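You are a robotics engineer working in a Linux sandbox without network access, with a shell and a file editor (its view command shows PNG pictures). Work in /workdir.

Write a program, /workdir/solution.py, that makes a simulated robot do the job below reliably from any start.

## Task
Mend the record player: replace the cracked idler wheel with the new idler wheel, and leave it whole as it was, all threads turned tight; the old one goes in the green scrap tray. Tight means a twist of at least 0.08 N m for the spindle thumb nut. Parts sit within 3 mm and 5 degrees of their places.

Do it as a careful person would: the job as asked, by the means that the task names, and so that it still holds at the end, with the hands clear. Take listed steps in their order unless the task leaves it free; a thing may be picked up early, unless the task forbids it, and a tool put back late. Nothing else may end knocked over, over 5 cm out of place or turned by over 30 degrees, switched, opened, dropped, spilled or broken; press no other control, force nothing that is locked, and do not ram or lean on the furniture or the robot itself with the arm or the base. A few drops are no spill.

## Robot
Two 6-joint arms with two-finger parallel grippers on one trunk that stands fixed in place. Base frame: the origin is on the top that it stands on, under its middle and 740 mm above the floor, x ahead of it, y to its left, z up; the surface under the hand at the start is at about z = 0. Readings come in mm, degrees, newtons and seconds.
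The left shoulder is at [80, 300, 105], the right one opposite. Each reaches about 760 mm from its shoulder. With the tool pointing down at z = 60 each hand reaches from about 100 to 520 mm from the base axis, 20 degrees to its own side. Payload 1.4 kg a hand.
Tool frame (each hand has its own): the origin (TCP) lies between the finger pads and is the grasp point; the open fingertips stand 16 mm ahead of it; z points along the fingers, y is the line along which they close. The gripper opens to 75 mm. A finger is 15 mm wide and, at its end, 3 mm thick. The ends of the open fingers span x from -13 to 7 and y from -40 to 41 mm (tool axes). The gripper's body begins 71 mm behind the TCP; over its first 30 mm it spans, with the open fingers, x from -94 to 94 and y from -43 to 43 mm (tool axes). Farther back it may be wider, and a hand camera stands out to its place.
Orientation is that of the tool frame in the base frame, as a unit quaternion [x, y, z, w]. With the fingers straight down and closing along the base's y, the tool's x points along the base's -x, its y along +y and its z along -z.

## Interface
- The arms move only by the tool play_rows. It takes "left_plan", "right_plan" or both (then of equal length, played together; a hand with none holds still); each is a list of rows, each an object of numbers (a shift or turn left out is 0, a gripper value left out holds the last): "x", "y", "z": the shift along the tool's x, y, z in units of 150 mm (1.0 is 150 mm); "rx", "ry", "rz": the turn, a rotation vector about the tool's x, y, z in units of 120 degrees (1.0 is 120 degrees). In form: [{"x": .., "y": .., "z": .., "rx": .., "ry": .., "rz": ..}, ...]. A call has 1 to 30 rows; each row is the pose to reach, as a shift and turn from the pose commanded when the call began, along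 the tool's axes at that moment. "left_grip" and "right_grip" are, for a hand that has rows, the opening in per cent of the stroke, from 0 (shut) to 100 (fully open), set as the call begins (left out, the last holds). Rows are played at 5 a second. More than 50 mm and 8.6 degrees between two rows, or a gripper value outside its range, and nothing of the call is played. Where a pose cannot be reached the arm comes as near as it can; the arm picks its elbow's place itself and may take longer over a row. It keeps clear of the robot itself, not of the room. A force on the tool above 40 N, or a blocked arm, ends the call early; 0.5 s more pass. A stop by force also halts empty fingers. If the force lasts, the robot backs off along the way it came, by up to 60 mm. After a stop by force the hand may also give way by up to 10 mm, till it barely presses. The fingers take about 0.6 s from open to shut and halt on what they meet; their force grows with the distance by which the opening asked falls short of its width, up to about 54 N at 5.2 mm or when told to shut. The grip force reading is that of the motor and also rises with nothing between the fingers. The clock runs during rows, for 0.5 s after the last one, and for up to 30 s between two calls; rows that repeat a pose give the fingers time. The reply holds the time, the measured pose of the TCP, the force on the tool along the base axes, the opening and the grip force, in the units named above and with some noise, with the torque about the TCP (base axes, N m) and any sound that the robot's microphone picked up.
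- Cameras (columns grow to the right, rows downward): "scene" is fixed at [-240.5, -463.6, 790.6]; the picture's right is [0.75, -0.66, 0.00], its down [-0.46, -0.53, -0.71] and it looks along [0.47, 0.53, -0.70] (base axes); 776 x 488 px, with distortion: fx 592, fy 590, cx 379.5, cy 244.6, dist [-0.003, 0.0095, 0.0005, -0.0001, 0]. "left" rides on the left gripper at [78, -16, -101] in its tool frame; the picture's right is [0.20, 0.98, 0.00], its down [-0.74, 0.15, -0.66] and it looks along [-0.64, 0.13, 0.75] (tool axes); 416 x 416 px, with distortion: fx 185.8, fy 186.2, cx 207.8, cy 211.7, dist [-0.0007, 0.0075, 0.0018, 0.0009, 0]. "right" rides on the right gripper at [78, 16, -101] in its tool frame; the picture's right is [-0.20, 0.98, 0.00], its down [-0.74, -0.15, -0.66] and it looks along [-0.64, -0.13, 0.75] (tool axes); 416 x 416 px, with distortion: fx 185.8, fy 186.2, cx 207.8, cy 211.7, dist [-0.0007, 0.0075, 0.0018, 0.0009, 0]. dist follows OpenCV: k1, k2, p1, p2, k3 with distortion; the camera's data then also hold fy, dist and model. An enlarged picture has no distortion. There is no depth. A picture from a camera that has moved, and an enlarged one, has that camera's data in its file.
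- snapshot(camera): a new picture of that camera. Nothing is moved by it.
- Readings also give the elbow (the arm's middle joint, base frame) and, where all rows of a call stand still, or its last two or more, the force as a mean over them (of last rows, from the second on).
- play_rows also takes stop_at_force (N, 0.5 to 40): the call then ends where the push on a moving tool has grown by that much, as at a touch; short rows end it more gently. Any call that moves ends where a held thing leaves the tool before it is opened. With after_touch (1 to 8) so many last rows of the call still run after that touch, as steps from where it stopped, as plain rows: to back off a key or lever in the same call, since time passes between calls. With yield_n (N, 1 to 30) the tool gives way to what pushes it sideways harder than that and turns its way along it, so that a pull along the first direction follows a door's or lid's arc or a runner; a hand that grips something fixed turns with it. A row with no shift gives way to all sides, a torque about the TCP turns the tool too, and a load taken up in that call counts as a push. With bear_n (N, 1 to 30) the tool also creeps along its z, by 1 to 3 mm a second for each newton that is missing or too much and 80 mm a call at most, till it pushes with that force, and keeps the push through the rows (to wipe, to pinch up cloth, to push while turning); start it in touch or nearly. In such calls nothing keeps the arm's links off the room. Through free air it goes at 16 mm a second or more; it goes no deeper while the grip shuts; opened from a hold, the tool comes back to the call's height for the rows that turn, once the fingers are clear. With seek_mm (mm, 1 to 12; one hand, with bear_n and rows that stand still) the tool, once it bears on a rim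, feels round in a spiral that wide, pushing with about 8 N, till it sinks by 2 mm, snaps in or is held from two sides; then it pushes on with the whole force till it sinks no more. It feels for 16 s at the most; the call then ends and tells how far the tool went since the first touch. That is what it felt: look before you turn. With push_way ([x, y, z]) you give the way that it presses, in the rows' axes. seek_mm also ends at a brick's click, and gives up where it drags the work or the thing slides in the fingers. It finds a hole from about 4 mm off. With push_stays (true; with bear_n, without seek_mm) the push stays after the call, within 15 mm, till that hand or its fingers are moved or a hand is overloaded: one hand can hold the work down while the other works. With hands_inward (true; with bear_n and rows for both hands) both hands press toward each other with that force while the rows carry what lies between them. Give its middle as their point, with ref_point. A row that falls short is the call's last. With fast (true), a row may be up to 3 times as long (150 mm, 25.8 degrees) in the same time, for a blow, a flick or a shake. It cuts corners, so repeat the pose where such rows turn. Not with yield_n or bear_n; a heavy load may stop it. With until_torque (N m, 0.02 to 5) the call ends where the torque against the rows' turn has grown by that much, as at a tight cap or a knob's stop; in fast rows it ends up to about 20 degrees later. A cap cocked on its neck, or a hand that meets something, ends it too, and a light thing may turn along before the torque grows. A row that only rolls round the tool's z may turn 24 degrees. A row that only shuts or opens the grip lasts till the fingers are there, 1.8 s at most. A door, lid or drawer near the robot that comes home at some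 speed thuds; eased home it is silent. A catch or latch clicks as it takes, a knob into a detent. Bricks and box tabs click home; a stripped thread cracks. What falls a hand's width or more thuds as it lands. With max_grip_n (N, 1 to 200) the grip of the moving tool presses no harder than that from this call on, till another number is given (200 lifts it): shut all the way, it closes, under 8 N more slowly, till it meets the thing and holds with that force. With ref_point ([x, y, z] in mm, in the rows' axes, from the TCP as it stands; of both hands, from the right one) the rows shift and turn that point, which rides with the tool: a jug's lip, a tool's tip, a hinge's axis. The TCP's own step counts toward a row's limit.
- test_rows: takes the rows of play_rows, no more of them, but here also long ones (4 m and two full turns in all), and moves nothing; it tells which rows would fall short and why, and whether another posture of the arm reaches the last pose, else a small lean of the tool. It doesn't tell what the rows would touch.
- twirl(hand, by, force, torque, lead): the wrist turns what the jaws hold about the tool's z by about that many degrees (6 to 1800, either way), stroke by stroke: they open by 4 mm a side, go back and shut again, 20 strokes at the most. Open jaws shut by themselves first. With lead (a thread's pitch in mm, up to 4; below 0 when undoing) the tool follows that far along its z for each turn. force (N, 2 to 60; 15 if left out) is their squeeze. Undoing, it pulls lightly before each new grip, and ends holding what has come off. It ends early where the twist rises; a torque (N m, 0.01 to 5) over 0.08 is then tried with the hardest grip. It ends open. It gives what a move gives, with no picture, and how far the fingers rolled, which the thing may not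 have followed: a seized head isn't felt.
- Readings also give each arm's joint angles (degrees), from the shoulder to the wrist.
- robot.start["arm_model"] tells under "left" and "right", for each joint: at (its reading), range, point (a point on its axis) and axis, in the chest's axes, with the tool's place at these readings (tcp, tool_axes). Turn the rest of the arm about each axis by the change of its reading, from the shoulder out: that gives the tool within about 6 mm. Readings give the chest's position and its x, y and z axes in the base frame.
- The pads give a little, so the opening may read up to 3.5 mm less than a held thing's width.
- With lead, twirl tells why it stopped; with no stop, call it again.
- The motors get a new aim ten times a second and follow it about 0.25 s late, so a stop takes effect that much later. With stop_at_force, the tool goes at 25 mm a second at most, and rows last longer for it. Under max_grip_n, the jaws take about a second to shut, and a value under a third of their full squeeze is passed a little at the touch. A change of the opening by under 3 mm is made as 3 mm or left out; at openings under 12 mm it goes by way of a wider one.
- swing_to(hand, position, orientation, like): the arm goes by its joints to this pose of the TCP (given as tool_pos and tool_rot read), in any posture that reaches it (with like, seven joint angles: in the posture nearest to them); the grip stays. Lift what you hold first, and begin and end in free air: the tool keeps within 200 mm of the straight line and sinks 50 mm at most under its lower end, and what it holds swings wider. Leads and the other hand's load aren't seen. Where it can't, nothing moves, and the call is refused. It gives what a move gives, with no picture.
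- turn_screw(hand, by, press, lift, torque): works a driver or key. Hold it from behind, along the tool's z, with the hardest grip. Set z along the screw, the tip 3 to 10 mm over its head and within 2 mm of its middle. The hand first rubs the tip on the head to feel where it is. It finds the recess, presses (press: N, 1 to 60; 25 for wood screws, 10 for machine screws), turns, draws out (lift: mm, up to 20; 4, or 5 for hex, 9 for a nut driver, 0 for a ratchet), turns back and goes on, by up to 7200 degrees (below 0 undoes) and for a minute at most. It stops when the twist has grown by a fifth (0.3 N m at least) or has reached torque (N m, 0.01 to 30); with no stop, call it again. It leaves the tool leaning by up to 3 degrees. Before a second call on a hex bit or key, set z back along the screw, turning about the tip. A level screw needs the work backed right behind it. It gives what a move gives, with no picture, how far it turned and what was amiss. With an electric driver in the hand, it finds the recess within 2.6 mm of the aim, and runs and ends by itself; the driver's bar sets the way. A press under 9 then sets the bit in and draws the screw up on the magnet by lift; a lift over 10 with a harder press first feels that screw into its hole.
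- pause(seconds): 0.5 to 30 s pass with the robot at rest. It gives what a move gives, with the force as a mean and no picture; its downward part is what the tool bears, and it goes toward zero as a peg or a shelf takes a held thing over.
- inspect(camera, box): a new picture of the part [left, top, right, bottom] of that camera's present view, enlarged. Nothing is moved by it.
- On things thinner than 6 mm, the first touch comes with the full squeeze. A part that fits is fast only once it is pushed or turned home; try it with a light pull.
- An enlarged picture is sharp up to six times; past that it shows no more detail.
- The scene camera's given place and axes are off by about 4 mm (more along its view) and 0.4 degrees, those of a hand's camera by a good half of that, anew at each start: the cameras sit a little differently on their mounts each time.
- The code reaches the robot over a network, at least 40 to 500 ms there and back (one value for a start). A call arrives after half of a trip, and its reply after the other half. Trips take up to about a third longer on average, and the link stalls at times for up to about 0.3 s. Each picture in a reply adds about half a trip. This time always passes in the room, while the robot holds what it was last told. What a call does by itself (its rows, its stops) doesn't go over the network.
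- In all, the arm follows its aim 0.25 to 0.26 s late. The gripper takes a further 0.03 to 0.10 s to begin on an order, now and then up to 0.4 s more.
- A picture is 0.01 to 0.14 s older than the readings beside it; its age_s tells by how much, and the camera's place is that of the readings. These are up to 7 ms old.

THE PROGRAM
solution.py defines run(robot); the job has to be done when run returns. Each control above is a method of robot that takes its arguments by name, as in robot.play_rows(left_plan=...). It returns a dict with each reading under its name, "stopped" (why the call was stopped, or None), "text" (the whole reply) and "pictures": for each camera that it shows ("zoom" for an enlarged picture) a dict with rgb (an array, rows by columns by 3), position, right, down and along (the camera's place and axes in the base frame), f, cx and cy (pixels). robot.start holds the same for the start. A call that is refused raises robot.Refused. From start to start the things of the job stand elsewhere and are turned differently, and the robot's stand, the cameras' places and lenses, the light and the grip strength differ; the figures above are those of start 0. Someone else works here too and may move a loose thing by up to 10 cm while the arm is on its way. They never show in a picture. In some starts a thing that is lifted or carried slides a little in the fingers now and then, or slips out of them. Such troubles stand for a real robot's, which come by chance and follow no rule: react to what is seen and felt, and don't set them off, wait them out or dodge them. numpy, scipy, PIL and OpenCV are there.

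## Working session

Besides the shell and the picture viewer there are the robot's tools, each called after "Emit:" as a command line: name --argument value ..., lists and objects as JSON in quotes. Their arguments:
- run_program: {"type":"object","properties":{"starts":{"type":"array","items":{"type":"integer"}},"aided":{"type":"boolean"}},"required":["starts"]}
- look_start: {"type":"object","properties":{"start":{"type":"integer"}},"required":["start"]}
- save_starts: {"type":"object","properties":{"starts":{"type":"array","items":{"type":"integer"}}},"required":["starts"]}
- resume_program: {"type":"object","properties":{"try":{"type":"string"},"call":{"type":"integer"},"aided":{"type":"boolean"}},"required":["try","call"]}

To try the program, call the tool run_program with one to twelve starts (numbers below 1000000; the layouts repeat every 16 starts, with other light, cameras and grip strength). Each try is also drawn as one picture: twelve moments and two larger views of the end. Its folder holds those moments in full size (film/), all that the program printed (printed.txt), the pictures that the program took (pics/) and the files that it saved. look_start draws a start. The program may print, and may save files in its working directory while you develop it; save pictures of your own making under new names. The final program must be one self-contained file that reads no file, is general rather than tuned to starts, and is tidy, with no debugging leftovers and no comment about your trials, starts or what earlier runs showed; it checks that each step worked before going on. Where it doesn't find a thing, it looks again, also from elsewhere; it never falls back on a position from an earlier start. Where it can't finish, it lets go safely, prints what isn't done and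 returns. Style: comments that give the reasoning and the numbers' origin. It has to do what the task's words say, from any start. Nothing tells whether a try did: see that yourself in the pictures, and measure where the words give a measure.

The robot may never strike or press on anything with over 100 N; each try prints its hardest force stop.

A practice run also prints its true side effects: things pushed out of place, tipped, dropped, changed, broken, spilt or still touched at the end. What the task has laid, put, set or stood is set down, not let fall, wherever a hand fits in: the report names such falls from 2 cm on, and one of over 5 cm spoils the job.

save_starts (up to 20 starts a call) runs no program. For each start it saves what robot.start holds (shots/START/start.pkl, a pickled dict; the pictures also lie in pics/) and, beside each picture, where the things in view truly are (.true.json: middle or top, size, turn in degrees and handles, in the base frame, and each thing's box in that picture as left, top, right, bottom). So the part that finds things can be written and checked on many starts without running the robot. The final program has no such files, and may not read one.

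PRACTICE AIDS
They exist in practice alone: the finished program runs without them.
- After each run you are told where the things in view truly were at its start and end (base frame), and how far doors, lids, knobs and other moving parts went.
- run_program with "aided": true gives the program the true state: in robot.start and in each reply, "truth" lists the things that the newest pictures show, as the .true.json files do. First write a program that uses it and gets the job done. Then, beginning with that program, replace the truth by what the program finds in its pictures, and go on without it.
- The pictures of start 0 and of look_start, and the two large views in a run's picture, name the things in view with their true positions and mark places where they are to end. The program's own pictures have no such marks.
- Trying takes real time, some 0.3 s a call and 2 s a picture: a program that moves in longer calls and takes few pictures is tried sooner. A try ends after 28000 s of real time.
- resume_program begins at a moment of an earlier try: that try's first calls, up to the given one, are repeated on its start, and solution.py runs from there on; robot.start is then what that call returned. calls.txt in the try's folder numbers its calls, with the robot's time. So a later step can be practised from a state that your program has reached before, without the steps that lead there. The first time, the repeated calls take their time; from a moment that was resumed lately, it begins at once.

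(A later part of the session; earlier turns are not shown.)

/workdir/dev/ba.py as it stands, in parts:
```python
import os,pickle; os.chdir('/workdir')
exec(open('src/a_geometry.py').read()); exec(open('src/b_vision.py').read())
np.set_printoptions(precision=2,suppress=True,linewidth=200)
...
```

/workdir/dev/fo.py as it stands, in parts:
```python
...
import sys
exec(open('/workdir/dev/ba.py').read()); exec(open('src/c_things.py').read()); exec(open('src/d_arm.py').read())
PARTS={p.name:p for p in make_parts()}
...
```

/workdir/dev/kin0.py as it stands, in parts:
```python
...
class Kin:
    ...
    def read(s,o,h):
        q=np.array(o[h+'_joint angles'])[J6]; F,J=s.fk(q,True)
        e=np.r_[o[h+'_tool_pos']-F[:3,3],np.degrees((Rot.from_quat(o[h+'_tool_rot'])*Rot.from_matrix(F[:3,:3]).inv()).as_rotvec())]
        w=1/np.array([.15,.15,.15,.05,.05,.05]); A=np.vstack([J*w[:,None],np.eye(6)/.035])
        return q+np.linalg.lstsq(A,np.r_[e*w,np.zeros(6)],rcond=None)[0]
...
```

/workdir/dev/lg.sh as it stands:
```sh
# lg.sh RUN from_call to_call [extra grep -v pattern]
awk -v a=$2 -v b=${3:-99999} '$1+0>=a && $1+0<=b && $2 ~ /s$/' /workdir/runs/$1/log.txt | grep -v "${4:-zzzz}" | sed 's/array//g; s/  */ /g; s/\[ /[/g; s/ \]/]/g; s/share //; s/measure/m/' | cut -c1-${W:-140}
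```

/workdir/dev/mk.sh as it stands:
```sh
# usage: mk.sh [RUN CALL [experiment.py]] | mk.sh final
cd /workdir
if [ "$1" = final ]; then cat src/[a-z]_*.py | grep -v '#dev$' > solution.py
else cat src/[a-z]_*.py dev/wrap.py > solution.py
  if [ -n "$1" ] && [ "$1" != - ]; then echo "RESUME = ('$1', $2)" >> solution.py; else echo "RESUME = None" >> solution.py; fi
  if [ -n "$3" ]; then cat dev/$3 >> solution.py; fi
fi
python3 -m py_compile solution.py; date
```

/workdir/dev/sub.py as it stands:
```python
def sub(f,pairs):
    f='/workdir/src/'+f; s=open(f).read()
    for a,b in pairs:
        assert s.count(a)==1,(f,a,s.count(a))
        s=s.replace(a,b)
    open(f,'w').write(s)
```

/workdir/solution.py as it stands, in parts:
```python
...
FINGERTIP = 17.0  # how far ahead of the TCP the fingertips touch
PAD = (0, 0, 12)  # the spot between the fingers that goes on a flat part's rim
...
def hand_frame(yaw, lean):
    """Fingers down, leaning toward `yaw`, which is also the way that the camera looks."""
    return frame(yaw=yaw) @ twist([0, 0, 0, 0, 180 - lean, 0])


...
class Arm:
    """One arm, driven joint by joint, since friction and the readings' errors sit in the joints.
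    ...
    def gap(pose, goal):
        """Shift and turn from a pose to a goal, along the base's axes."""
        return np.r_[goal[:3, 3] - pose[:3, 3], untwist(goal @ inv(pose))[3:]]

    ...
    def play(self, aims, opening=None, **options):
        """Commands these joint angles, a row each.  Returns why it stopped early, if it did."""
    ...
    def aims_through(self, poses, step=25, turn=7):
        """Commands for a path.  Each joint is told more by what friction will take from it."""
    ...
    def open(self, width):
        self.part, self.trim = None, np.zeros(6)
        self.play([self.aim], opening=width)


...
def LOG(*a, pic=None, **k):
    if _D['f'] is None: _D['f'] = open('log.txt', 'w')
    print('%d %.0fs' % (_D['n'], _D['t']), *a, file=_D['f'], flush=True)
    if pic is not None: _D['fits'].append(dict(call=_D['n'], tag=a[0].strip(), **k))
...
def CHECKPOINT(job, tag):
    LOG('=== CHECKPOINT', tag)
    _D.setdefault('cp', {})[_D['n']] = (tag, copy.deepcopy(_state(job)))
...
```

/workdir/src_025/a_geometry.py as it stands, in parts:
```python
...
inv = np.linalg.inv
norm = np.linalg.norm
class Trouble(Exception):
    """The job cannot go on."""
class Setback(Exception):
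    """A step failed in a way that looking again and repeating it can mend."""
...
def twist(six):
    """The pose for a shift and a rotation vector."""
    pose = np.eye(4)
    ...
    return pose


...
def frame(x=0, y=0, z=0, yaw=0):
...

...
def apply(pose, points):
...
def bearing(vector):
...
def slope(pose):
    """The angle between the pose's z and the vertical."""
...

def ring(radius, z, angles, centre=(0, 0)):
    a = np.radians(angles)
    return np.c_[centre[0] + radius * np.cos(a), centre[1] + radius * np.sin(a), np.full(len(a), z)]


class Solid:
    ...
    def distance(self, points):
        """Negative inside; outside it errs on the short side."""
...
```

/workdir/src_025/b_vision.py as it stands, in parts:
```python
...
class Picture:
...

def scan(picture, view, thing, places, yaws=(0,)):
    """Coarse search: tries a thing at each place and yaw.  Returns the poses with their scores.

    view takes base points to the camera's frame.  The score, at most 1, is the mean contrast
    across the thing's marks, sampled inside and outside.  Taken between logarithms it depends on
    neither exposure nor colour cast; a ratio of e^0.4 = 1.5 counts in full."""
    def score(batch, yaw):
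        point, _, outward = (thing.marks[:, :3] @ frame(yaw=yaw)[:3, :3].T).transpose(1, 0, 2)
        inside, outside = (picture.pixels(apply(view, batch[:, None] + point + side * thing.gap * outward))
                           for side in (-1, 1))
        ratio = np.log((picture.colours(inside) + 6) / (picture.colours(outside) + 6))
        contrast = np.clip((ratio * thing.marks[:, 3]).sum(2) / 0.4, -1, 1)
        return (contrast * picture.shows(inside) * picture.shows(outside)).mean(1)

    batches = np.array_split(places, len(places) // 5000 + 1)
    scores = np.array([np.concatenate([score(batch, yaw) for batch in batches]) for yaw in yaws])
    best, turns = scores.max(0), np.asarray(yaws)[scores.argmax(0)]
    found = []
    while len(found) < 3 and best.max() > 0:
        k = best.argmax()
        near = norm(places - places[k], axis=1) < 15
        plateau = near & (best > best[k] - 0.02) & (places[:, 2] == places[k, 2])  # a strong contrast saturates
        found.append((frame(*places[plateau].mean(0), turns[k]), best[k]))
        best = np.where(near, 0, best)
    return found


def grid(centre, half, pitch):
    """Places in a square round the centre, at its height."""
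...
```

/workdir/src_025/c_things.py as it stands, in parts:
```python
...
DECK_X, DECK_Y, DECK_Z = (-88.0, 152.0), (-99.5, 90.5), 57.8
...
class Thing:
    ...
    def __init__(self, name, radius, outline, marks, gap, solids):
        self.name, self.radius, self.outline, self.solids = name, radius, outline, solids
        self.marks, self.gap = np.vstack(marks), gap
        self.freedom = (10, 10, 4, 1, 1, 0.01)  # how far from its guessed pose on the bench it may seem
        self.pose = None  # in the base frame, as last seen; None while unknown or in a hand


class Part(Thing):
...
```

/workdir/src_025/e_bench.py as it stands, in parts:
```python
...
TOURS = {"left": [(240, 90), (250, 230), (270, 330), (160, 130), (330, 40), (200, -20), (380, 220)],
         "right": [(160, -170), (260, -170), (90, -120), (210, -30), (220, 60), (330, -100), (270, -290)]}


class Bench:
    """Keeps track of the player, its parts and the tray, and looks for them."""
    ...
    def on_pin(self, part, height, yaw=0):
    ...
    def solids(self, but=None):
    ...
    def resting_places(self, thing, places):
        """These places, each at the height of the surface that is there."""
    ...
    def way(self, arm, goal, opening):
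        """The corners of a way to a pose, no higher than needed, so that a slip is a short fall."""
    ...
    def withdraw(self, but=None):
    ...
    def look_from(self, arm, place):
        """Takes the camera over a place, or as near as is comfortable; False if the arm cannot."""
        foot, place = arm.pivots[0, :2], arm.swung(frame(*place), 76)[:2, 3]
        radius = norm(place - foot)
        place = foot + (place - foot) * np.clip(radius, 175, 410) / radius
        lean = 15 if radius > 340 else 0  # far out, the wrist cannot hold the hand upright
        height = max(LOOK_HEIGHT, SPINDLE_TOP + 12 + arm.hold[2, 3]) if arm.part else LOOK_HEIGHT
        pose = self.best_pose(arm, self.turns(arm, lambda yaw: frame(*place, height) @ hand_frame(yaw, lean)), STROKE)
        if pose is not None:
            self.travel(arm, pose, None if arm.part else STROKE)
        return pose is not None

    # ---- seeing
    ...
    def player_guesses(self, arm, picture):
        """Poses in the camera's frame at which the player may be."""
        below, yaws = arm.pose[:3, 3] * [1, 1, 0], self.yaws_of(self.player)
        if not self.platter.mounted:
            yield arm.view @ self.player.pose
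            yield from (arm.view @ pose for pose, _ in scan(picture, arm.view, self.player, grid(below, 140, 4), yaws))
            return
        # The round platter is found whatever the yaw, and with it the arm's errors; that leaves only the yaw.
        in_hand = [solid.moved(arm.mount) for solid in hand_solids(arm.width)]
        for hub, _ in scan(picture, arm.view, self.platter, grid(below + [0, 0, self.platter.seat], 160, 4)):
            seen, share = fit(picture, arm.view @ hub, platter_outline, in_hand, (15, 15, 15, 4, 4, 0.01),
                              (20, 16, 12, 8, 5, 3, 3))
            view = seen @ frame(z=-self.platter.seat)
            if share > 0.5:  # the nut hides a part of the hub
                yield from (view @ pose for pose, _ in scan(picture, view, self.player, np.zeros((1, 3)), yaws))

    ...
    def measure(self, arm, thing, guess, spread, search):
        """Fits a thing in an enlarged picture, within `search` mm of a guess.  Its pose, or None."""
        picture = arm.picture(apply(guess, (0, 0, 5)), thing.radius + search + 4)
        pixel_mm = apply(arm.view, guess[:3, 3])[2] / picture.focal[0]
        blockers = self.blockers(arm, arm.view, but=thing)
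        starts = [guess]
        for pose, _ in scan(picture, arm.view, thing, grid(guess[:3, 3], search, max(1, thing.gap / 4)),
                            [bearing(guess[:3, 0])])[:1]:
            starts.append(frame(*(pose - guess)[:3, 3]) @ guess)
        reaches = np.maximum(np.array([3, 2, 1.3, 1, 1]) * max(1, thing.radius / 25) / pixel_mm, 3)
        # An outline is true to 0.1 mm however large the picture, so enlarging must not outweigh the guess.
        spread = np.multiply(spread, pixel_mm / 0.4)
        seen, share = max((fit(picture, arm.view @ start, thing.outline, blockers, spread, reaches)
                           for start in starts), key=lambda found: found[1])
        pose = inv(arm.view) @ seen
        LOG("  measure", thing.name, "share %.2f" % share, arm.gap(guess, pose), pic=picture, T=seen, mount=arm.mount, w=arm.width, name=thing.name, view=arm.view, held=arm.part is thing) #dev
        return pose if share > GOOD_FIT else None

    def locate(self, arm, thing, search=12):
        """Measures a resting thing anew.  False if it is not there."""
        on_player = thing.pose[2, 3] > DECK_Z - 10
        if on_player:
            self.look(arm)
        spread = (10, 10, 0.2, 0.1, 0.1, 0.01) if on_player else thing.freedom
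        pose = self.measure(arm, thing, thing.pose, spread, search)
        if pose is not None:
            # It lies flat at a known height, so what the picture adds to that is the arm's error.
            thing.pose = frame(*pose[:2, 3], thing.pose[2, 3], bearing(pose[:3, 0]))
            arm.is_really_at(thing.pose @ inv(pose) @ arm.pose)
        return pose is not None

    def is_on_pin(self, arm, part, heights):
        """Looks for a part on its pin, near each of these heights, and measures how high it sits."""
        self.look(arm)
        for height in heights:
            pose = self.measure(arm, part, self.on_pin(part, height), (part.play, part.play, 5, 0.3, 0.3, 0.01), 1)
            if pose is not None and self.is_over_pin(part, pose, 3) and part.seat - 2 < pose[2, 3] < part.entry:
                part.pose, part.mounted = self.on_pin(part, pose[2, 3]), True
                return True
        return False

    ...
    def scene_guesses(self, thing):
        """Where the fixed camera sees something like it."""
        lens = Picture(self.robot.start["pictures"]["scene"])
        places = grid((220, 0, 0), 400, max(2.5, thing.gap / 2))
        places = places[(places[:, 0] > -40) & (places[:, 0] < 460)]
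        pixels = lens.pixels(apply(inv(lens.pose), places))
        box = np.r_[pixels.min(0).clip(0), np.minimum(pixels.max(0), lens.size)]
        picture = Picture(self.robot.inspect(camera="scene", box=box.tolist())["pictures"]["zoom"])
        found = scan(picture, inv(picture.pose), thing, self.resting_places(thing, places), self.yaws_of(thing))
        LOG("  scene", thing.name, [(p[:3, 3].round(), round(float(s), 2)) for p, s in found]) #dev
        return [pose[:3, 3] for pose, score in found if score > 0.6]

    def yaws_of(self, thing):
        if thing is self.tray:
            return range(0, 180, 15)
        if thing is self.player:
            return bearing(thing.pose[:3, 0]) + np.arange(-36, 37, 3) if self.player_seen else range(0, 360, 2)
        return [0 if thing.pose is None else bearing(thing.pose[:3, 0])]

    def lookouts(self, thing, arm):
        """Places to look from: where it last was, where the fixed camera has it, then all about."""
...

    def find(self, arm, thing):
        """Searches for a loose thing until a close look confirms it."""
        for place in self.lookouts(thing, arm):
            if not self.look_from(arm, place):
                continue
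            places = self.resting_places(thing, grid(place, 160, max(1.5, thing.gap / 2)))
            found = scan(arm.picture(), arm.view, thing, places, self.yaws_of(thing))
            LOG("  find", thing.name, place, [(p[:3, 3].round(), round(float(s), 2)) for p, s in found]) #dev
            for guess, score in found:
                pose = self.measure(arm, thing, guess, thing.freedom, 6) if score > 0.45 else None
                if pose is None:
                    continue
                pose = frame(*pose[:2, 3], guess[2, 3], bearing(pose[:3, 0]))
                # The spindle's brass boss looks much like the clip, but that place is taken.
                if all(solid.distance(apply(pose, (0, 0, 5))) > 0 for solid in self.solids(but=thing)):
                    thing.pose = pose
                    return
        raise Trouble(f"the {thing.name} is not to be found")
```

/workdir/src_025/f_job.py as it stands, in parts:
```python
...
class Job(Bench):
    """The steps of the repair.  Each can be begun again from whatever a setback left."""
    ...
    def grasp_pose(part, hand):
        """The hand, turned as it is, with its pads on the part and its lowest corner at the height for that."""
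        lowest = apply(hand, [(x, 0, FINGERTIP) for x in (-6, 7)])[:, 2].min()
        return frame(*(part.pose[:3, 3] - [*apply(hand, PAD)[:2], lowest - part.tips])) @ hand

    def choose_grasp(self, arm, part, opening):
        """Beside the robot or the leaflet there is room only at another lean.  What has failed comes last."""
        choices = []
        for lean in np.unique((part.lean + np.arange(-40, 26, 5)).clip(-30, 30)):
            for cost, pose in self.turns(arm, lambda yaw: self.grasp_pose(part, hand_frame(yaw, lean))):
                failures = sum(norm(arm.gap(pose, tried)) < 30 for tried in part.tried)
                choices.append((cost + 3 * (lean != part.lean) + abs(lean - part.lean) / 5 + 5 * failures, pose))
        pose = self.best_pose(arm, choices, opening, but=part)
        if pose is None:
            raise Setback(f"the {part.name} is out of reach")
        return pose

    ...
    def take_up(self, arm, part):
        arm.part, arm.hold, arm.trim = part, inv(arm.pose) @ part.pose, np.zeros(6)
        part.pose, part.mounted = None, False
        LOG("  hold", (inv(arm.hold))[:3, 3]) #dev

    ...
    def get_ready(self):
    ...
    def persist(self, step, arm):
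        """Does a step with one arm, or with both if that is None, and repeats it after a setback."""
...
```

```bash
cd /workdir && cat > /tmp/e.py <<'EOF'
exec(open('/workdir/dev/sub.py').read())
sub('a_geometry.py',[('''def ring(radius''','''def attitude(pose):
    return frame(*-pose[:3, 3]) @ pose


def ring(radius''')])
sub('b_vision.py',[('''def scan(picture, view, thing, places, yaws=(0,)):
    """Coarse search: tries a thing at each place and yaw.''','''def scan(picture, view, thing, places, attitudes):
    """Coarse search: tries a thing at each place in each attitude.'''),
('''    def score(batch, yaw):
        point, _, outward = (thing.marks[:, :3] @ frame(yaw=yaw)[:3, :3].T).transpose(1, 0, 2)
''','''    def score(batch, turn):
        point, _, outward = apply(turn, thing.marks[:, :3]).transpose(1, 0, 2)
'''),
('''    scores = np.array([np.concatenate([score(batch, yaw) for batch in batches]) for yaw in yaws])
    best, turns = scores.max(0), np.asarray(yaws)[scores.argmax(0)]
''','''    scores = np.array([np.concatenate([score(batch, turn) for batch in batches]) for turn in attitudes])
    best = scores.max(0)
'''),
('''        found.append((frame(*places[plateau].mean(0), turns[k]), best[k]))''',
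 '''        found.append((frame(*places[plateau].mean(0)) @ attitudes[scores[:, k].argmax()], best[k]))''')])
sub('c_things.py',[('''        self.pose = None  # in the base frame, as last seen; None while unknown or in a hand
''','''        self.pose = None  # in the base frame, as last seen; None while unknown or in a hand
        self.propped = False  # whether a fall has left it aslant on something
''')])
sub('e_bench.py',[
('''        below, yaws = arm.pose[:3, 3] * [1, 1, 0], self.yaws_of(self.player)''','''        below, yaws = arm.pose[:3, 3] * [1, 1, 0], self.attitudes_of(self.player)'''),
('''grid(below + [0, 0, self.platter.seat], 160, 4)):''','''grid(below + [0, 0, self.platter.seat], 160, 4), FLAT):'''),
('''        starts = [guess]
        for pose, _ in scan(picture, arm.view, thing, grid(guess[:3, 3], search, max(1, thing.gap / 4)),
                            [bearing(guess[:3, 0])])[:1]:
            starts.append(frame(*(pose - guess)[:3, 3]) @ guess)
''','''        places = grid(guess[:3, 3], search, max(1, thing.gap / 4))
        starts = [guess] + [pose for pose, _ in scan(picture, arm.view, thing, places, [attitude(guess)])[:1]]
'''),
('''        on_player = thing.pose[2, 3] > DECK_Z - 10
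''','''        on_player = thing.pose[2, 3] > DECK_Z - 10 and not thing.propped
'''),
('''        if pose is not None:
            # It lies flat at a known height, so what the picture adds to that is the arm's error.
            thing.pose = frame(*pose[:2, 3], thing.pose[2, 3], bearing(pose[:3, 0]))
''','''        if pose is not None:
            # Where it lies flat at a known height, what the picture adds to that is the arm's error.
            thing.pose = pose if thing.propped else frame(*pose[:2, 3], thing.pose[2, 3], bearing(pose[:3, 0]))
'''),
('''                part.pose, part.mounted = self.on_pin(part, pose[2, 3]), True
''','''                part.pose, part.mounted, part.propped = self.on_pin(part, pose[2, 3]), True, False
'''),
('''self.resting_places(thing, places), self.yaws_of(thing))''','''self.resting_places(thing, places), self.attitudes_of(thing))'''),
('''    def yaws_of(self, thing):
        if thing is self.tray:
            return range(0, 180, 15)
        if thing is self.player:
            return bearing(thing.pose[:3, 0]) + np.arange(-36, 37, 3) if self.player_seen else range(0, 360, 2)
        return [0 if thing.pose is None else bearing(thing.pose[:3, 0])]
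''','''    def attitudes_of(self, thing):
        if thing is self.tray:
            return [frame(yaw=yaw) for yaw in range(0, 180, 15)]
        if thing is self.player:
            yaws = bearing(thing.pose[:3, 0]) + np.arange(-36, 37, 3) if self.player_seen else range(0, 360, 2)
            return [frame(yaw=yaw) for yaw in yaws]
        return FLAT
'''),
('''         "right": [(160, -170), (260, -170), (90, -120), (210, -30), (220, 60), (330, -100), (270, -290)]}
''','''         "right": [(160, -170), (260, -170), (90, -120), (210, -30), (220, 60), (330, -100), (270, -290)]}
FLAT = [np.eye(4)]
ASLANT = [twist([0, 0, 0, *turn]) for tilt in (15, 30, 45) for turn in ring(tilt, 0, range(0, 360, 30))]
'''),
])
s=open('/workdir/src/e_bench.py').read()
a=s.index("    def find(self, arm, thing):")
s=s[:a]+'''    def sightings(self, arm, thing, place):
        """Poses round a place at which the hand's camera sees something like it."""
        picture, eye = arm.picture(), inv(arm.view)[:3, 3]
        places = self.resting_places(thing, grid(place, 160, max(1.5, thing.gap / 2)))
        found = scan(picture, arm.view, thing, places, self.attitudes_of(thing))
        LOG("  find", thing.name, place, [(p[:3, 3].round(), round(float(s), 2)) for p, s in found]) #dev
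        yield from (pose for pose, score in found if score > 0.45)
        # A part that fell may be propped up on something, at any height along the line of sight.
        for flat, _ in found if isinstance(thing, Part) else ():
            places = np.vstack([grid(eye + share * (flat[:3, 3] - eye), thing.radius / 2, thing.gap / 2)
                                for share in (0.7, 0.8, 0.9, 1, 1.1)])
            aslant = scan(picture, arm.view, thing, places, ASLANT)
            LOG("  aslant", [(p[:3, 3].round(), round(slope(p)), round(float(s), 2)) for p, s in aslant[:1]]) #dev
            yield from (pose for pose, score in aslant[:1] if score > 0.6)

    def find(self, arm, thing):
        """Searches for a loose thing until a close look confirms it."""
        for place in self.lookouts(thing, arm):
            if not self.look_from(arm, place):
                continue
            for guess in self.sightings(arm, thing, place):
                pose = self.measure(arm, thing, guess, (10, 10, 10, 8, 8, 0.01) if slope(guess) else thing.freedom, 6)
                if pose is None:
                    continue
                flat = frame(*self.resting_places(thing, pose[None, :3, 3])[0], bearing(pose[:3, 0]))
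                propped = slope(pose) > 3 or abs(pose - flat)[2, 3] > 8  # more than the arm's errors
                pose = pose if propped else flat
                LOG("  found", thing.name, pose[:3, 3], "slope %.1f" % slope(pose)) #dev
                # The spindle's brass boss looks much like the clip, but that place is taken.
                if all(solid.distance(apply(pose, (0, 0, 5))) > 0 for solid in self.solids(but=thing)):
                    thing.pose, thing.propped = pose, propped
                    return
        raise Trouble(f"the {thing.name} is not to be found")


'''
open('/workdir/src/e_bench.py','w').write(s)
sub('f_job.py',[
('''        lowest = apply(hand, [(x, 0, FINGERTIP) for x in (-6, 7)])[:, 2].min()
        return frame(*(part.pose[:3, 3] - [*apply(hand, PAD)[:2], lowest - part.tips])) @ hand
''','''        hand = inv(part.pose) @ hand
        lowest = apply(hand, [(x, 0, FINGERTIP) for x in (-6, 7)])[:, 2].min()
        return part.pose @ frame(*-apply(hand, PAD)[:2], part.tips - lowest) @ hand
'''),
('''        choices = []
        for lean in np.unique((part.lean + np.arange(-40, 26, 5)).clip(-30, 30)):
            for cost, pose in self.turns(arm, lambda yaw: self.grasp_pose(part, hand_frame(yaw, lean))):
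                failures = sum(norm(arm.gap(pose, tried)) < 30 for tried in part.tried)
                choices.append((cost + 3 * (lean != part.lean) + abs(lean - part.lean) / 5 + 5 * failures, pose))
''','''        choices, tilt = [], attitude(part.pose) @ frame(yaw=-bearing(part.pose[:3, 0]))
        for lean in np.unique((part.lean + np.arange(-40, 26, 5)).clip(-30, 30)):
            for cost, pose in self.turns(arm, lambda yaw: self.grasp_pose(part, tilt @ hand_frame(yaw, lean))):
                cost += 3 * (lean != part.lean) + abs(lean - part.lean) / 5
                cost += 5 * sum(norm(arm.gap(pose, tried)) < 30 for tried in part.tried)
                cost += 20 * abs(pose[2, 1])  # the hand comes straight down, so both fingers should be level
                if slope(pose) > 144:  # leaning by more, its body would meet the bench
                    choices.append((cost, pose))
'''),
('''        part.pose, part.mounted = None, False
''','''        part.pose, part.mounted, part.propped = None, False, False
'''),
])
EOF
python3 /tmp/e.py
cat > dev/x7.py <<'EOF'
# injected slips: each carry of a part in WHICH slips with chance P
WHICH=dict(platter=.7)
_rng=None; _left=[3]
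_play=Arm.play; _travel=Bench.travel; _in=[False]
def _trav(self,arm,goal,opening=None):
    global _rng
    if _rng is None: _rng=np.random.default_rng(int(abs(self.robot.start['left_tool_pos'][2]*1000+self.robot.start['right_tool_pos'][1]*77)))
    if arm.part and _left[0]>0 and norm((goal-arm.pose)[:2,3])>40 and _rng.random()<WHICH.get(arm.part.name,0):
        _left[0]-=1
        aims=arm.aims_through(self.way(arm,goal,0)); u=_rng.uniform(.05,.95)*(len(aims)-1); k=int(u); part=arm.part
        arm.play(aims[:k+1]+[aims[k]+(u-k)*(aims[k+1]-aims[k])])
        LOG("INJECT",part.name,(arm.pose@arm.hold)[:3,3]); arm.part=None
        arm.play([arm.aim]+aims[k+1:k+3],opening=part.width+10); arm.play([arm.aim],opening=0)
        part.pose=frame(*(arm.pose@arm.hold)[:3,3]); arm.trim=np.zeros(6)
        o=self.robot.snapshot(camera='scene')
        LOG("  truth",[(t['centre'],t['tilt']) for t in o.get('truth',[]) if part.name.split()[-1] in t['name'] and part.name.split()[0] in t['name']])
        raise Setback("injected slip")
    _travel(self,arm,goal,opening)
Bench.travel=_trav
def _run(robot):
    job=Job(robot); job.get_ready(); job.persist(job.survey,None); left=job.arms['left']
    job.persist(job.remove_nut,left); CHECKPOINT(job,3); EXPERIMENT(job,3)
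def EXPERIMENT(job,tag):
    left=job.arms['left']
    for k in range(2):
        _left[0]=2; job.persist(job.remove_platter,left); LOG("=== removed")
        _left[0]=2; job.persist(job.fit_platter,left); LOG("=== fitted")
    job.withdraw(); print("done")
EOF
sh dev/mk.sh - 0 x7.py; python3 -c "
exec(open('/workdir/solution.py').read())
print(slope(frame(1,2,3,40)), slope(frame(1,2,3)@frame(yaw=30)))"
```

```text
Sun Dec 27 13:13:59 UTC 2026
0.0 0.0
```

```bash
cd /workdir && sed -i 's/if slope(guess) else thing.freedom/if slope(guess) > 1 else thing.freedom/' src/e_bench.py && sh dev/mk.sh - 0 x7.py
```

```text
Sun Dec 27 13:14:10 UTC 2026
```

Emit:
run_program --starts '[43,48,49,50,51,52,60,63]' --aided true

```text
start 43: the program ran to its end; ended at 486 s after 317 calls; force stops 0; side effects: none; picture: runs/026_start43/film.png
truly, at the start (base frame, mm): portable record player middle [198.0, 69.0, 56.0], turned -74.0 degrees; new idler wheel middle [53.0, -152.0, 5.0], turned -57.0 degrees; turntable platter middle [192.0, 101.0, 82.0], turned -74.0 degrees; spindle thumb nut middle [192.0, 101.0, 108.0], turned -74.0 degrees; scrap top [263.0, -175.0, 4.0], turned -90.0 degrees; tent card middle [428.0, -400.0, 25.0], turned -90.0 degrees; leaflet middle [503.0, 107.0, 133.0], turned -97.0 degrees; green scrap tray middle [263.0, -175.0, 11.0], turned -90.0 degrees; finished oil lamp middle [448.0, -520.0, 111.0], turned -120.0 degrees; shade ring middle [208.0, -390.0, 5.0], turned -70.0 degrees
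truly, at the end (base frame, mm): portable record player middle [198.0, 69.0, 56.0], turned -74.0 degrees; new idler wheel middle [53.0, -152.0, 5.0], turned -57.0 degrees; turntable platter middle [192.0, 101.0, 82.0], turned 133.0 degrees; spindle thumb nut middle [301.0, 215.0, 6.0], turned -8.0 degrees; scrap top [263.0, -175.0, 4.0], turned -90.0 degrees; shade ring middle [208.0, -390.0, 5.0], turned -70.0 degrees; green scrap tray middle [263.0, -175.0, 11.0], turned -90.0 degrees; tent card middle [428.0, -400.0, 25.0], turned -90.0 degrees; lamp burner middle [81.0, -446.0, 20.0], turned 50.0 degrees; china lamp font middle [178.0, -580.0, 48.0], turned -90.0 degrees; finished oil lamp middle [448.0, -520.0, 111.0], turned -120.0 degrees; leaflet middle [503.0, 107.0, 133.0], turned -97.0 degrees
done

start 48: the program ran to its end; ended at 411 s after 330 calls; force stops 0; side effects: none; picture: runs/026_start48/film.png
truly, at the start (base frame, mm): portable record player middle [259.0, 67.0, 56.0], turned -96.0 degrees; new idler wheel middle [135.0, -215.0, 5.0], turned -92.0 degrees; turntable platter middle [266.0, 98.0, 82.0], turned -96.0 degrees; spindle thumb nut middle [266.0, 98.0, 108.0], turned -96.0 degrees; scrap top [263.0, -175.0, 4.0], turned -90.0 degrees; tent card middle [428.0, -400.0, 25.0], turned -90.0 degrees; green scrap tray middle [263.0, -175.0, 11.0], turned -90.0 degrees; finished oil lamp middle [448.0, -520.0, 111.0], turned -120.0 degrees; shade ring middle [208.0, -390.0, 5.0], turned -70.0 degrees; leaflet middle [521.0, 51.0, 133.0], turned -92.0 degrees; china lamp font middle [178.0, -580.0, 48.0], turned -90.0 degrees; lamp burner middle [81.0, -446.0, 20.0], turned 50.0 degrees
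truly, at the end (base frame, mm): portable record player middle [259.0, 67.0, 56.0], turned -96.0 degrees; new idler wheel middle [135.0, -215.0, 5.0], turned -92.0 degrees; turntable platter middle [266.0, 98.0, 82.0], turned 136.0 degrees; spindle thumb nut middle [336.0, 224.0, 6.0], turned -69.0 degrees; scrap top [263.0, -175.0, 4.0], turned -90.0 degrees; green scrap tray middle [263.0, -175.0, 11.0], turned -90.0 degrees; shade ring middle [208.0, -390.0, 5.0], turned -70.0 degrees; tent card middle [428.0, -400.0, 25.0], turned -90.0 degrees; lamp burner middle [81.0, -446.0, 20.0], turned 50.0 degrees; finished oil lamp middle [448.0, -520.0, 111.0], turned -120.0 degrees; leaflet middle [521.0, 51.0, 133.0], turned -92.0 degrees
done

start 49: the program ran to its end; ended at 380 s after 307 calls; force stops 0; side effects: none; picture: runs/026_start49/film.png
truly, at the start (base frame, mm): portable record player middle [224.0, 50.0, 56.0], turned -60.0 degrees; new idler wheel middle [36.0, -159.0, 5.0], turned -87.0 degrees; turntable platter middle [211.0, 80.0, 82.0], turned -60.0 degrees; spindle thumb nut middle [211.0, 80.0, 108.0], turned -60.0 degrees; scrap top [263.0, -175.0, 4.0], turned -90.0 degrees; tent card middle [428.0, -400.0, 25.0], turned -90.0 degrees; green scrap tray middle [263.0, -175.0, 11.0], turned -90.0 degrees; finished oil lamp middle [448.0, -520.0, 111.0], turned -120.0 degrees; shade ring middle [208.0, -390.0, 5.0], turned -70.0 degrees; leaflet middle [514.0, -49.0, 133.0], turned -84.0 degrees; china lamp font middle [178.0, -580.0, 48.0], turned -90.0 degrees; lamp burner middle [81.0, -446.0, 20.0], turned 50.0 degrees
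truly, at the end (base frame, mm): portable record player middle [224.0, 50.0, 56.0], turned -60.0 degrees; new idler wheel middle [36.0, -159.0, 5.0], turned -87.0 degrees; turntable platter middle [212.0, 81.0, 82.0], turned 150.0 degrees; spindle thumb nut middle [323.0, 203.0, 6.0], turned -63.0 degrees; scrap top [263.0, -175.0, 4.0], turned -90.0 degrees; shade ring middle [208.0, -390.0, 5.0], turned -70.0 degrees; green scrap tray middle [263.0, -175.0, 11.0], turned -90.0 degrees; tent card middle [428.0, -400.0, 25.0], turned -90.0 degrees; lamp burner middle [81.0, -446.0, 20.0], turned 50.0 degrees; finished oil lamp middle [448.0, -520.0, 111.0], turned -120.0 degrees; china lamp font middle [178.0, -580.0, 48.0], turned -90.0 degrees; leaflet middle [514.0, -49.0, 133.0], turned -84.0 degrees
done

start 50: the program ran to its end; ended at 388 s after 323 calls; force stops 0; side effects: none; picture: runs/026_start50/film.png
truly, at the start (base frame, mm): portable record player middle [250.0, 95.0, 56.0], turned -82.0 degrees; new idler wheel middle [61.0, -89.0, 5.0], turned -78.0 degrees; turntable platter middle [249.0, 128.0, 82.0], turned -82.0 degrees; spindle thumb nut middle [249.0, 128.0, 108.0], turned -82.0 degrees; scrap top [263.0, -175.0, 4.0], turned -90.0 degrees; tent card middle [428.0, -400.0, 25.0], turned -90.0 degrees; green scrap tray middle [263.0, -175.0, 11.0], turned -90.0 degrees; finished oil lamp middle [448.0, -520.0, 111.0], turned -120.0 degrees; shade ring middle [208.0, -390.0, 5.0], turned -70.0 degrees; leaflet middle [506.0, 64.0, 133.0], turned -85.0 degrees
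truly, at the end (base frame, mm): portable record player middle [250.0, 95.0, 56.0], turned -82.0 degrees; new idler wheel middle [61.0, -89.0, 5.0], turned -78.0 degrees; turntable platter middle [249.0, 128.0, 82.0], turned -164.0 degrees; scrap top [263.0, -175.0, 4.0], turned -90.0 degrees; shade ring middle [208.0, -390.0, 5.0], turned -70.0 degrees; green scrap tray middle [263.0, -175.0, 11.0], turned -90.0 degrees; tent card middle [428.0, -400.0, 25.0], turned -90.0 degrees; finished oil lamp middle [448.0, -520.0, 111.0], turned -120.0 degrees; china lamp font middle [178.0, -580.0, 48.0], turned -90.0 degrees; leaflet middle [506.0, 64.0, 133.0], turned -85.0 degrees
done

start 51: the program ran to its end; ended at 399 s after 336 calls; force stops 0; side effects: none; picture: runs/026_start51/film.png
truly, at the start (base frame, mm): portable record player middle [197.0, 85.0, 56.0], turned -102.0 degrees; turntable platter middle [208.0, 116.0, 82.0], turned -102.0 degrees; spindle thumb nut middle [208.0, 116.0, 108.0], turned -102.0 degrees; scrap top [263.0, -175.0, 4.0], turned -90.0 degrees; green scrap tray middle [263.0, -175.0, 11.0], turned -90.0 degrees; shade ring middle [208.0, -390.0, 5.0], turned -70.0 degrees; tent card middle [428.0, -400.0, 25.0], turned -90.0 degrees; finished oil lamp middle [448.0, -520.0, 111.0], turned -120.0 degrees; lamp burner middle [81.0, -446.0, 20.0], turned 50.0 degrees; leaflet middle [455.0, -35.0, 133.0], turned -96.0 degrees; china lamp font middle [178.0, -580.0, 48.0], turned -90.0 degrees
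truly, at the end (base frame, mm): portable record player middle [197.0, 85.0, 56.0], turned -102.0 degrees; turntable platter middle [208.0, 116.0, 82.0], turned -175.0 degrees; scrap top [263.0, -175.0, 4.0], turned -90.0 degrees; shade ring middle [208.0, -390.0, 5.0], turned -70.0 degrees; green scrap tray middle [263.0, -175.0, 11.0], turned -90.0 degrees; tent card middle [428.0, -400.0, 25.0], turned -90.0 degrees; lamp burner middle [81.0, -446.0, 20.0], turned 50.0 degrees; finished oil lamp middle [448.0, -520.0, 111.0], turned -120.0 degrees; china lamp font middle [178.0, -580.0, 48.0], turned -90.0 degrees; leaflet middle [455.0, -35.0, 133.0], turned -96.0 degrees
done

start 52: the program ran to its end; ended at 480 s after 429 calls; force stops 0; side effects: none; picture: runs/026_start52/film.png
truly, at the start (base frame, mm): portable record player middle [249.0, 72.0, 56.0], turned -103.0 degrees; new idler wheel middle [152.0, -244.0, 5.0], turned -78.0 degrees; turntable platter middle [260.0, 103.0, 82.0], turned -103.0 degrees; spindle thumb nut middle [260.0, 103.0, 108.0], turned -103.0 degrees; scrap top [263.0, -175.0, 4.0], turned -90.0 degrees; tent card middle [428.0, -400.0, 25.0], turned -90.0 degrees; green scrap tray middle [263.0, -175.0, 11.0], turned -90.0 degrees; finished oil lamp middle [448.0, -520.0, 111.0], turned -120.0 degrees; shade ring middle [208.0, -390.0, 5.0], turned -70.0 degrees; leaflet middle [501.0, -5.0, 133.0], turned -91.0 degrees; china lamp font middle [178.0, -580.0, 48.0], turned -90.0 degrees; lamp burner middle [81.0, -446.0, 20.0], turned 50.0 degrees
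truly, at the end (base frame, mm): portable record player middle [249.0, 72.0, 56.0], turned -103.0 degrees; new idler wheel middle [152.0, -244.0, 5.0], turned -78.0 degrees; turntable platter middle [260.0, 103.0, 82.0], turned 95.0 degrees; spindle thumb nut middle [341.0, 223.0, 6.0], turned -51.0 degrees; scrap top [263.0, -175.0, 4.0], turned -90.0 degrees; shade ring middle [208.0, -390.0, 5.0], turned -70.0 degrees; green scrap tray middle [263.0, -175.0, 11.0], turned -90.0 degrees; tent card middle [428.0, -400.0, 25.0], turned -90.0 degrees; finished oil lamp middle [448.0, -520.0, 111.0], turned -120.0 degrees; china lamp font middle [178.0, -580.0, 48.0], turned -90.0 degrees; leaflet middle [501.0, -5.0, 133.0], turned -91.0 degrees
done

start 60: the program ran to its end; ended at 448 s after 327 calls; force stops 0; side effects: none; picture: runs/026_start60/film.png
truly, at the start (base frame, mm): portable record player middle [293.0, 57.0, 56.0], turned -90.0 degrees; new idler wheel middle [129.0, -124.0, 5.0], turned -94.0 degrees; turntable platter middle [297.0, 89.0, 82.0], turned -90.0 degrees; spindle thumb nut middle [297.0, 89.0, 108.0], turned -90.0 degrees; tent card middle [428.0, -400.0, 25.0], turned -90.0 degrees; green scrap tray middle [263.0, -175.0, 11.0], turned -90.0 degrees; finished oil lamp middle [448.0, -520.0, 111.0], turned -120.0 degrees; leaflet middle [537.0, 85.0, 133.0], turned -91.0 degrees
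truly, at the end (base frame, mm): portable record player middle [293.0, 57.0, 56.0], turned -90.0 degrees; turntable platter middle [297.0, 89.0, 82.0], turned -152.0 degrees; spindle thumb nut middle [367.0, 226.0, 6.0], turned 5.0 degrees; scrap top [263.0, -175.0, 4.0], turned -90.0 degrees; shade ring middle [208.0, -390.0, 5.0], turned -70.0 degrees; green scrap tray middle [263.0, -175.0, 11.0], turned -90.0 degrees; tent card middle [428.0, -400.0, 25.0], turned -90.0 degrees; lamp burner middle [81.0, -446.0, 20.0], turned 50.0 degrees; finished oil lamp middle [448.0, -520.0, 111.0], turned -120.0 degrees; china lamp font middle [178.0, -580.0, 48.0], turned -90.0 degrees; leaflet middle [537.0, 85.0, 133.0], turned -91.0 degrees
done

start 63: the program ran to its end; ended at 524 s after 367 calls; force stops 0; side effects: none; picture: runs/026_start63/film.png
truly, at the start (base frame, mm): portable record player middle [219.0, 57.0, 56.0], turned -112.0 degrees; new idler wheel middle [166.0, -204.0, 5.0], turned -120.0 degrees; turntable platter middle [235.0, 85.0, 82.0], turned -112.0 degrees; spindle thumb nut middle [235.0, 85.0, 108.0], turned -112.0 degrees; scrap top [263.0, -175.0, 4.0], turned -90.0 degrees; tent card middle [428.0, -400.0, 25.0], turned -90.0 degrees; green scrap tray middle [263.0, -175.0, 11.0], turned -90.0 degrees; finished oil lamp middle [448.0, -520.0, 111.0], turned -120.0 degrees; shade ring middle [208.0, -390.0, 5.0], turned -70.0 degrees; leaflet middle [512.0, 39.0, 133.0], turned -93.0 degrees; china lamp font middle [178.0, -580.0, 48.0], turned -90.0 degrees; lamp burner middle [81.0, -446.0, 20.0], turned 50.0 degrees
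truly, at the end (base frame, mm): portable record player middle [219.0, 57.0, 56.0], turned -112.0 degrees; new idler wheel middle [166.0, -204.0, 5.0], turned -120.0 degrees; turntable platter middle [235.0, 86.0, 82.0], turned 135.0 degrees; spindle thumb nut middle [309.0, 201.0, 6.0], turned -30.0 degrees; scrap top [263.0, -175.0, 4.0], turned -90.0 degrees; shade ring middle [208.0, -390.0, 5.0], turned -70.0 degrees; green scrap tray middle [263.0, -175.0, 11.0], turned -90.0 degrees; tent card middle [428.0, -400.0, 25.0], turned -90.0 degrees; lamp burner middle [81.0, -446.0, 20.0], turned 50.0 degrees; finished oil lamp middle [448.0, -520.0, 111.0], turned -120.0 degrees; china lamp font middle [178.0, -580.0, 48.0], turned -90.0 degrees; leaflet middle [512.0, 39.0, 133.0], turned -93.0 degrees
done
```

```bash
cd /workdir; for s in 43 48 49 50 51 52 60 63; do echo "== $s"; sed -n '/CHECKPOINT 3/,$p' runs/026_start$s/log.txt | grep -E "INJECT|truth|SETBACK|aslant|found" | grep -v "injected slip" | awk '/INJECT/{printf "\n%s I(%d,%d,%d)", $1, $(NF-2)~/\[/?substr($(NF-2),2):$(NF-2), $(NF-1), $NF; inj=1; next} /truth/{ $1="";$2="";$3=""; printf " T%s", $0; next} /found/{ if(inj){$1="";$2="";$3="";$4=""; printf " F%s", $0}; inj=0; next} /aslant/{printf " A"; next} {$1="";$2="";$3=""; printf " !!%s", $0; inj=1}' | tr -s ' '; echo; done
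```

```text
== 43

141 I(256,257,125) T [([252.0, 241.0, 51.0], 25)] F [246.89 240.05 30.6 ] slope 24.0
165 I(241,312,69) T [([250.0, 311.0, 20.0], 0)] F [245.36 319.13 -0. ] slope 0.0
250 I(251,287,124) T [([253.0, 275.0, 49.0], 23)] F [248.57 274.75 28.72] slope 21.6
== 48
 !! the platter slipped out of the fingers A F [292.41 209.92 40.71] slope 31.1
145 I(269,285,51) T [([273.0, 282.0, 26.0], 4)] F [276.73 275.57 0. ] slope 0.0
227 I(248,323,107) T [([246.0, 329.0, 20.0], 0)] F [251.01 324.65 -0. ] slope 0.0
271 I(266,303,120) T [([260.0, 310.0, 20.0], 0)] F [263.65 304.48 0. ] slope 0.0
293 I(286,252,120) T [([282.0, 265.0, 49.0], 23)] F [283.23 251.33 30.03] slope 21.8
== 49

124 I(278,123,0) T [([272.0, 275.0, 48.0], 22)] F [253.15 274.84 28.33] slope 21.9
146 I(237,334,28) T [([251.0, 323.0, 20.0], 0)] F [234.27 329.62 -0. ] slope 0.0
196 I(259,253,121) T [([274.0, 251.0, 49.0], 23)] F [254.82 250.85 29.31] slope 22.3
270 I(235,335,84) T [([251.0, 328.0, 20.0], 0)] F [232.97 335.52 -0. ] slope 0.0
== 50

125 I(256,298,122) T [([261.0, 301.0, 48.0], 22)] F [254.29 296.1 29.24] slope 21.8
206 I(237,332,56) T [([245.0, 329.0, 20.0], 0)] F [235.23 331.51 0. ] slope 0.0
255 I(265,215,121) T [([275.0, 244.0, 58.0], 32)] A F [268.09 235.74 40.83] slope 31.1
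280 I(270,231,124) T [([280.0, 250.0, 56.0], 30)] A F [272.83 242.84 38.11] slope 29.1
== 51

126 I(228,332,76) T [([231.0, 336.0, 20.0], 0)] F [229.58 331.9 0. ] slope 0.0
180 I(237,318,121) T [([238.0, 325.0, 20.0], 0)] F [235.94 320.02 0. ] slope 0.0
204 I(243,191,121) T [([284.0, 214.0, 55.0], 29)] A F [272.64 197.88 40.44] slope 28.6
294 I(233,330,98) T [([228.0, 335.0, 20.0], 0)] F [225.83 331.47 0. ] slope 0.0
== 52
 !! the platter slipped out of the fingers !! the platter slipped out of the fingers A A A F [255.84 103.02 102.37] slope 35.5
172 I(244,316,92) T [([259.0, 315.0, 20.0], 0)] F [246.6 316.36 0. ] slope 0.0 !! the platter slipped out of the fingers F [256.99 313.94 0. ] slope 0.0
235 I(284,231,122) T [([293.0, 238.0, 55.0], 29)] A F [279.42 229.79 40.17] slope 28.8
259 I(284,222,123) T [([296.0, 234.0, 57.0], 30)] A F [282.61 225.66 40.98] slope 29.8
339 I(251,317,57) T [([263.0, 314.0, 20.0], 0)] F [250.31 317.58 0. ] slope 0.0
383 I(269,284,121) T [([276.0, 284.0, 26.0], 4)] F [265.57 285.26 0. ] slope 0.0
== 60

173 I(279,97,120) T [([268.0, 88.0, 101.0], 18)] A F [258. 96.6 82.74] slope 17.7 !! the platter is not home F [248.42 325.37 -0. ] slope 0.0
265 I(287,252,120) T [([313.0, 246.0, 51.0], 25)] F [286.32 249.44 31.84] slope 23.6
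287 I(289,137,122) T [([306.0, 156.0, 88.0], 18)] F [287.08 160.45 69. ] slope 17.4
== 63

146 I(263,191,119) T [([284.0, 204.0, 59.0], 32)] F [270.87 209.23 29.78] slope 0.9 !! the platter is not where it was A F [262.52 192.23 40.9 ] slope 32.3
182 I(178,125,0) T [([291.0, 205.0, 58.0], 31)] F [276.73 209.95 31.72] slope 1.4 !! the platter is not where it was A F [269.96 193.57 38.46] slope 31.0 !! the platter slipped out of the fingers A F [270.36 189.8 42.18] slope 32.5
280 I(277,202,58) T [([295.0, 217.0, 54.0], 27)] A F [273.86 207.53 36.01] slope 27.0 !! the platter slipped out of the fingers F [273.03 245.2 18.69] slope 4.4
```

```bash
cd /workdir && W=150 sh dev/lg.sh 026_start63 148 152 "player left"; W=150 sh dev/lg.sh 026_start63 196 232 "player left|turn"; echo; W=150 sh dev/lg.sh 026_start63 286 312 "player left|turn"
```

```text
149 254s !! snapshot ['taken']
149 254s truth [([284.0, 204.0, 59.0], 32)]
149 254s SETBACK injected slip
200 320s turn 0 slope 0 room 12.0 10
202 322s find platter [276.73 209.95 0.] [(([285., 204., 0.]), 0.74), (([301., 186., 0.]), 0.53), (([305., 204., 0.]), 0.49)]
203 322s m platter 0.38 [5.77 1.5 -9.69 -0.9 0.86 -0.]
204 322s m platter 0.12 [-3.96 -1.31 4.03 -0.42 -0.43 0.]
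205 322s m platter 0.28 [-2.97 -2.26 -12.7 -1.02 -0.21 -0.]
205 322s aslant [(([281., 197., 26.]), 15, 1.0)]
206 322s m platter 0.91 [-11.34 -3.56 12.7 -13.47 12. -3.21]
206 322s found platter [269.96 193.57 38.46] slope 31.0
207 322s turn 27 slope 29 room 2.4 10
209 329s m platter 0.88 [-3.61 0.73 6.97 -1.4 1.44 -0.44]
211 331s m platter 0.88 [0.63 0.2 -0.97 -0.02 -0.18 0.11]
213 333s m platter 0.88 [0.22 -0.05 -0.54 -0.17 -0.18 0.15]
213 333s reach [0.9 -1.75 -0.45 -0.25 0.01 0.29]
215 336s m platter 0.87 [-0.74 -1.45 0. 0.1 0.19 -0.14]
215 336s reach [-0.77 -1.33 -0.68 -0.24 0.02 0.2]
217 338s m platter 0.88 [0.21 0.01 0.02 0.01 -0.03 0.02]
217 338s reach [0.33 -0.37 0.02 -0.25 -0.15 -0.22]
218 340s shut platter 37.1
219 340s m platter 0.88 [0.11 0.04 -0.17 0.08 -0.01 -0.02]
219 340s hold [-1.87 -0.13 47.19]
220 343s lifted 10.8 of 15.0
221 343s turn -0 slope 7 room 12.0 10
223 348s player left 1.00 1.00 [0.9 0.02 -0.27 -0.04 -0.03 -0.2]
224 348s m platter 0.90 [2.52 -1.91 -2.53 -0.46 -1.39 -0.01]
224 348s hold [-3.89 -0.44 49.76] slope 0.7
226 350s player left 0.98 0.98 [0.6 -0.29 -0.09 0.03 -0.03 0.3]
227 350s m platter 0.87 [0.08 -0.03 -0.06 -0.04 -0.11 -0.]
227 350s hold [-3.88 -0.43 49.82] slope 0.3
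227 350s align [0.97 -1.42 2.97 -0.14 -0.27 0.18]
229 354s player left 0.97 0.98 [-0.1 0.45 -0.06 -0.02 -0.01 -0.17]
230 354s m platter 0.88 [-0. 0. -0. -0. 0.02 0.]
230 354s hold [-3.88 -0.44 49.82] slope 0.7
230 354s align [0.59 -0.6 2.51 -0.6 -0.29 -0.23]
232 357s player left 0.98 0.98 [0.36 -0.31 -0.05 0. -0. 0.08]

287 421s turn 0 slope 0 room 12.0 10
289 425s find platter [267.9 226.61 0.] [(([292., 217., 0.]), 0.76), (([303., 201., 0.]), 0.54), (([308., 219., 0.]), 0.53)]
290 425s m platter 0.39 [-4.95 0.05 16.56 -3.4 1.53 -0.]
291 425s m platter 0.22 [-5.15 -16.29 2.6 -1.77 0.4 0.]
292 425s m platter 0.28 [-6.48 -3.45 -5.15 -1.31 -0.4 0.]
292 425s aslant [(([285., 209., 26.]), 15, 0.99)]
293 425s m platter 0.90 [-10.74 -1.56 10.05 -9.73 10.58 -2.83]
293 425s found platter [273.86 207.53 36.01] slope 27.0
294 425s turn -41 slope 31 room 0.5 10
296 433s m platter 0.80 [-2.58 0.96 1.65 -0.23 0.51 -0.19]
298 435s m platter 0.81 [1.29 -0.56 0.63 -0.21 0.06 0.02]
300 437s m platter 0.86 [-0.22 -1.03 -1.27 0.04 0.23 -0.12]
300 437s reach [0.2 -0.7 -0.6 -0.23 -0.31 -0.08]
301 440s shut platter 36.8
302 440s m platter 0.90 [0.33 -0.98 -0.69 -0.71 -0.14 0.23]
302 440s hold [-1.42 1.33 48.73]
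303 442s lifted 11.1 of 15.0
304 442s turn 0 slope 5 room 12.0 10
305 445s !! play_rows ['stopped in row 7 (left hand): the held thing left the tool; the commanded pose is now the md one']
305 445s SETBACK the platter slipped out of the fingers
309 449s turn 0 slope 0 room 12.0 10
311 451s find platter [268.65 274.98 0.] [(([281., 247., 0.]), 0.76), (([281., 235., 0.]), 0.59), (([297., 243., 0.]), 0.44)]
312 451s m platter 0.62 [-7.61 -1.79 18.69 -4. 1.8 -0.]
312 451s found platter [273.03 245.2 18.69] slope 4.4
```

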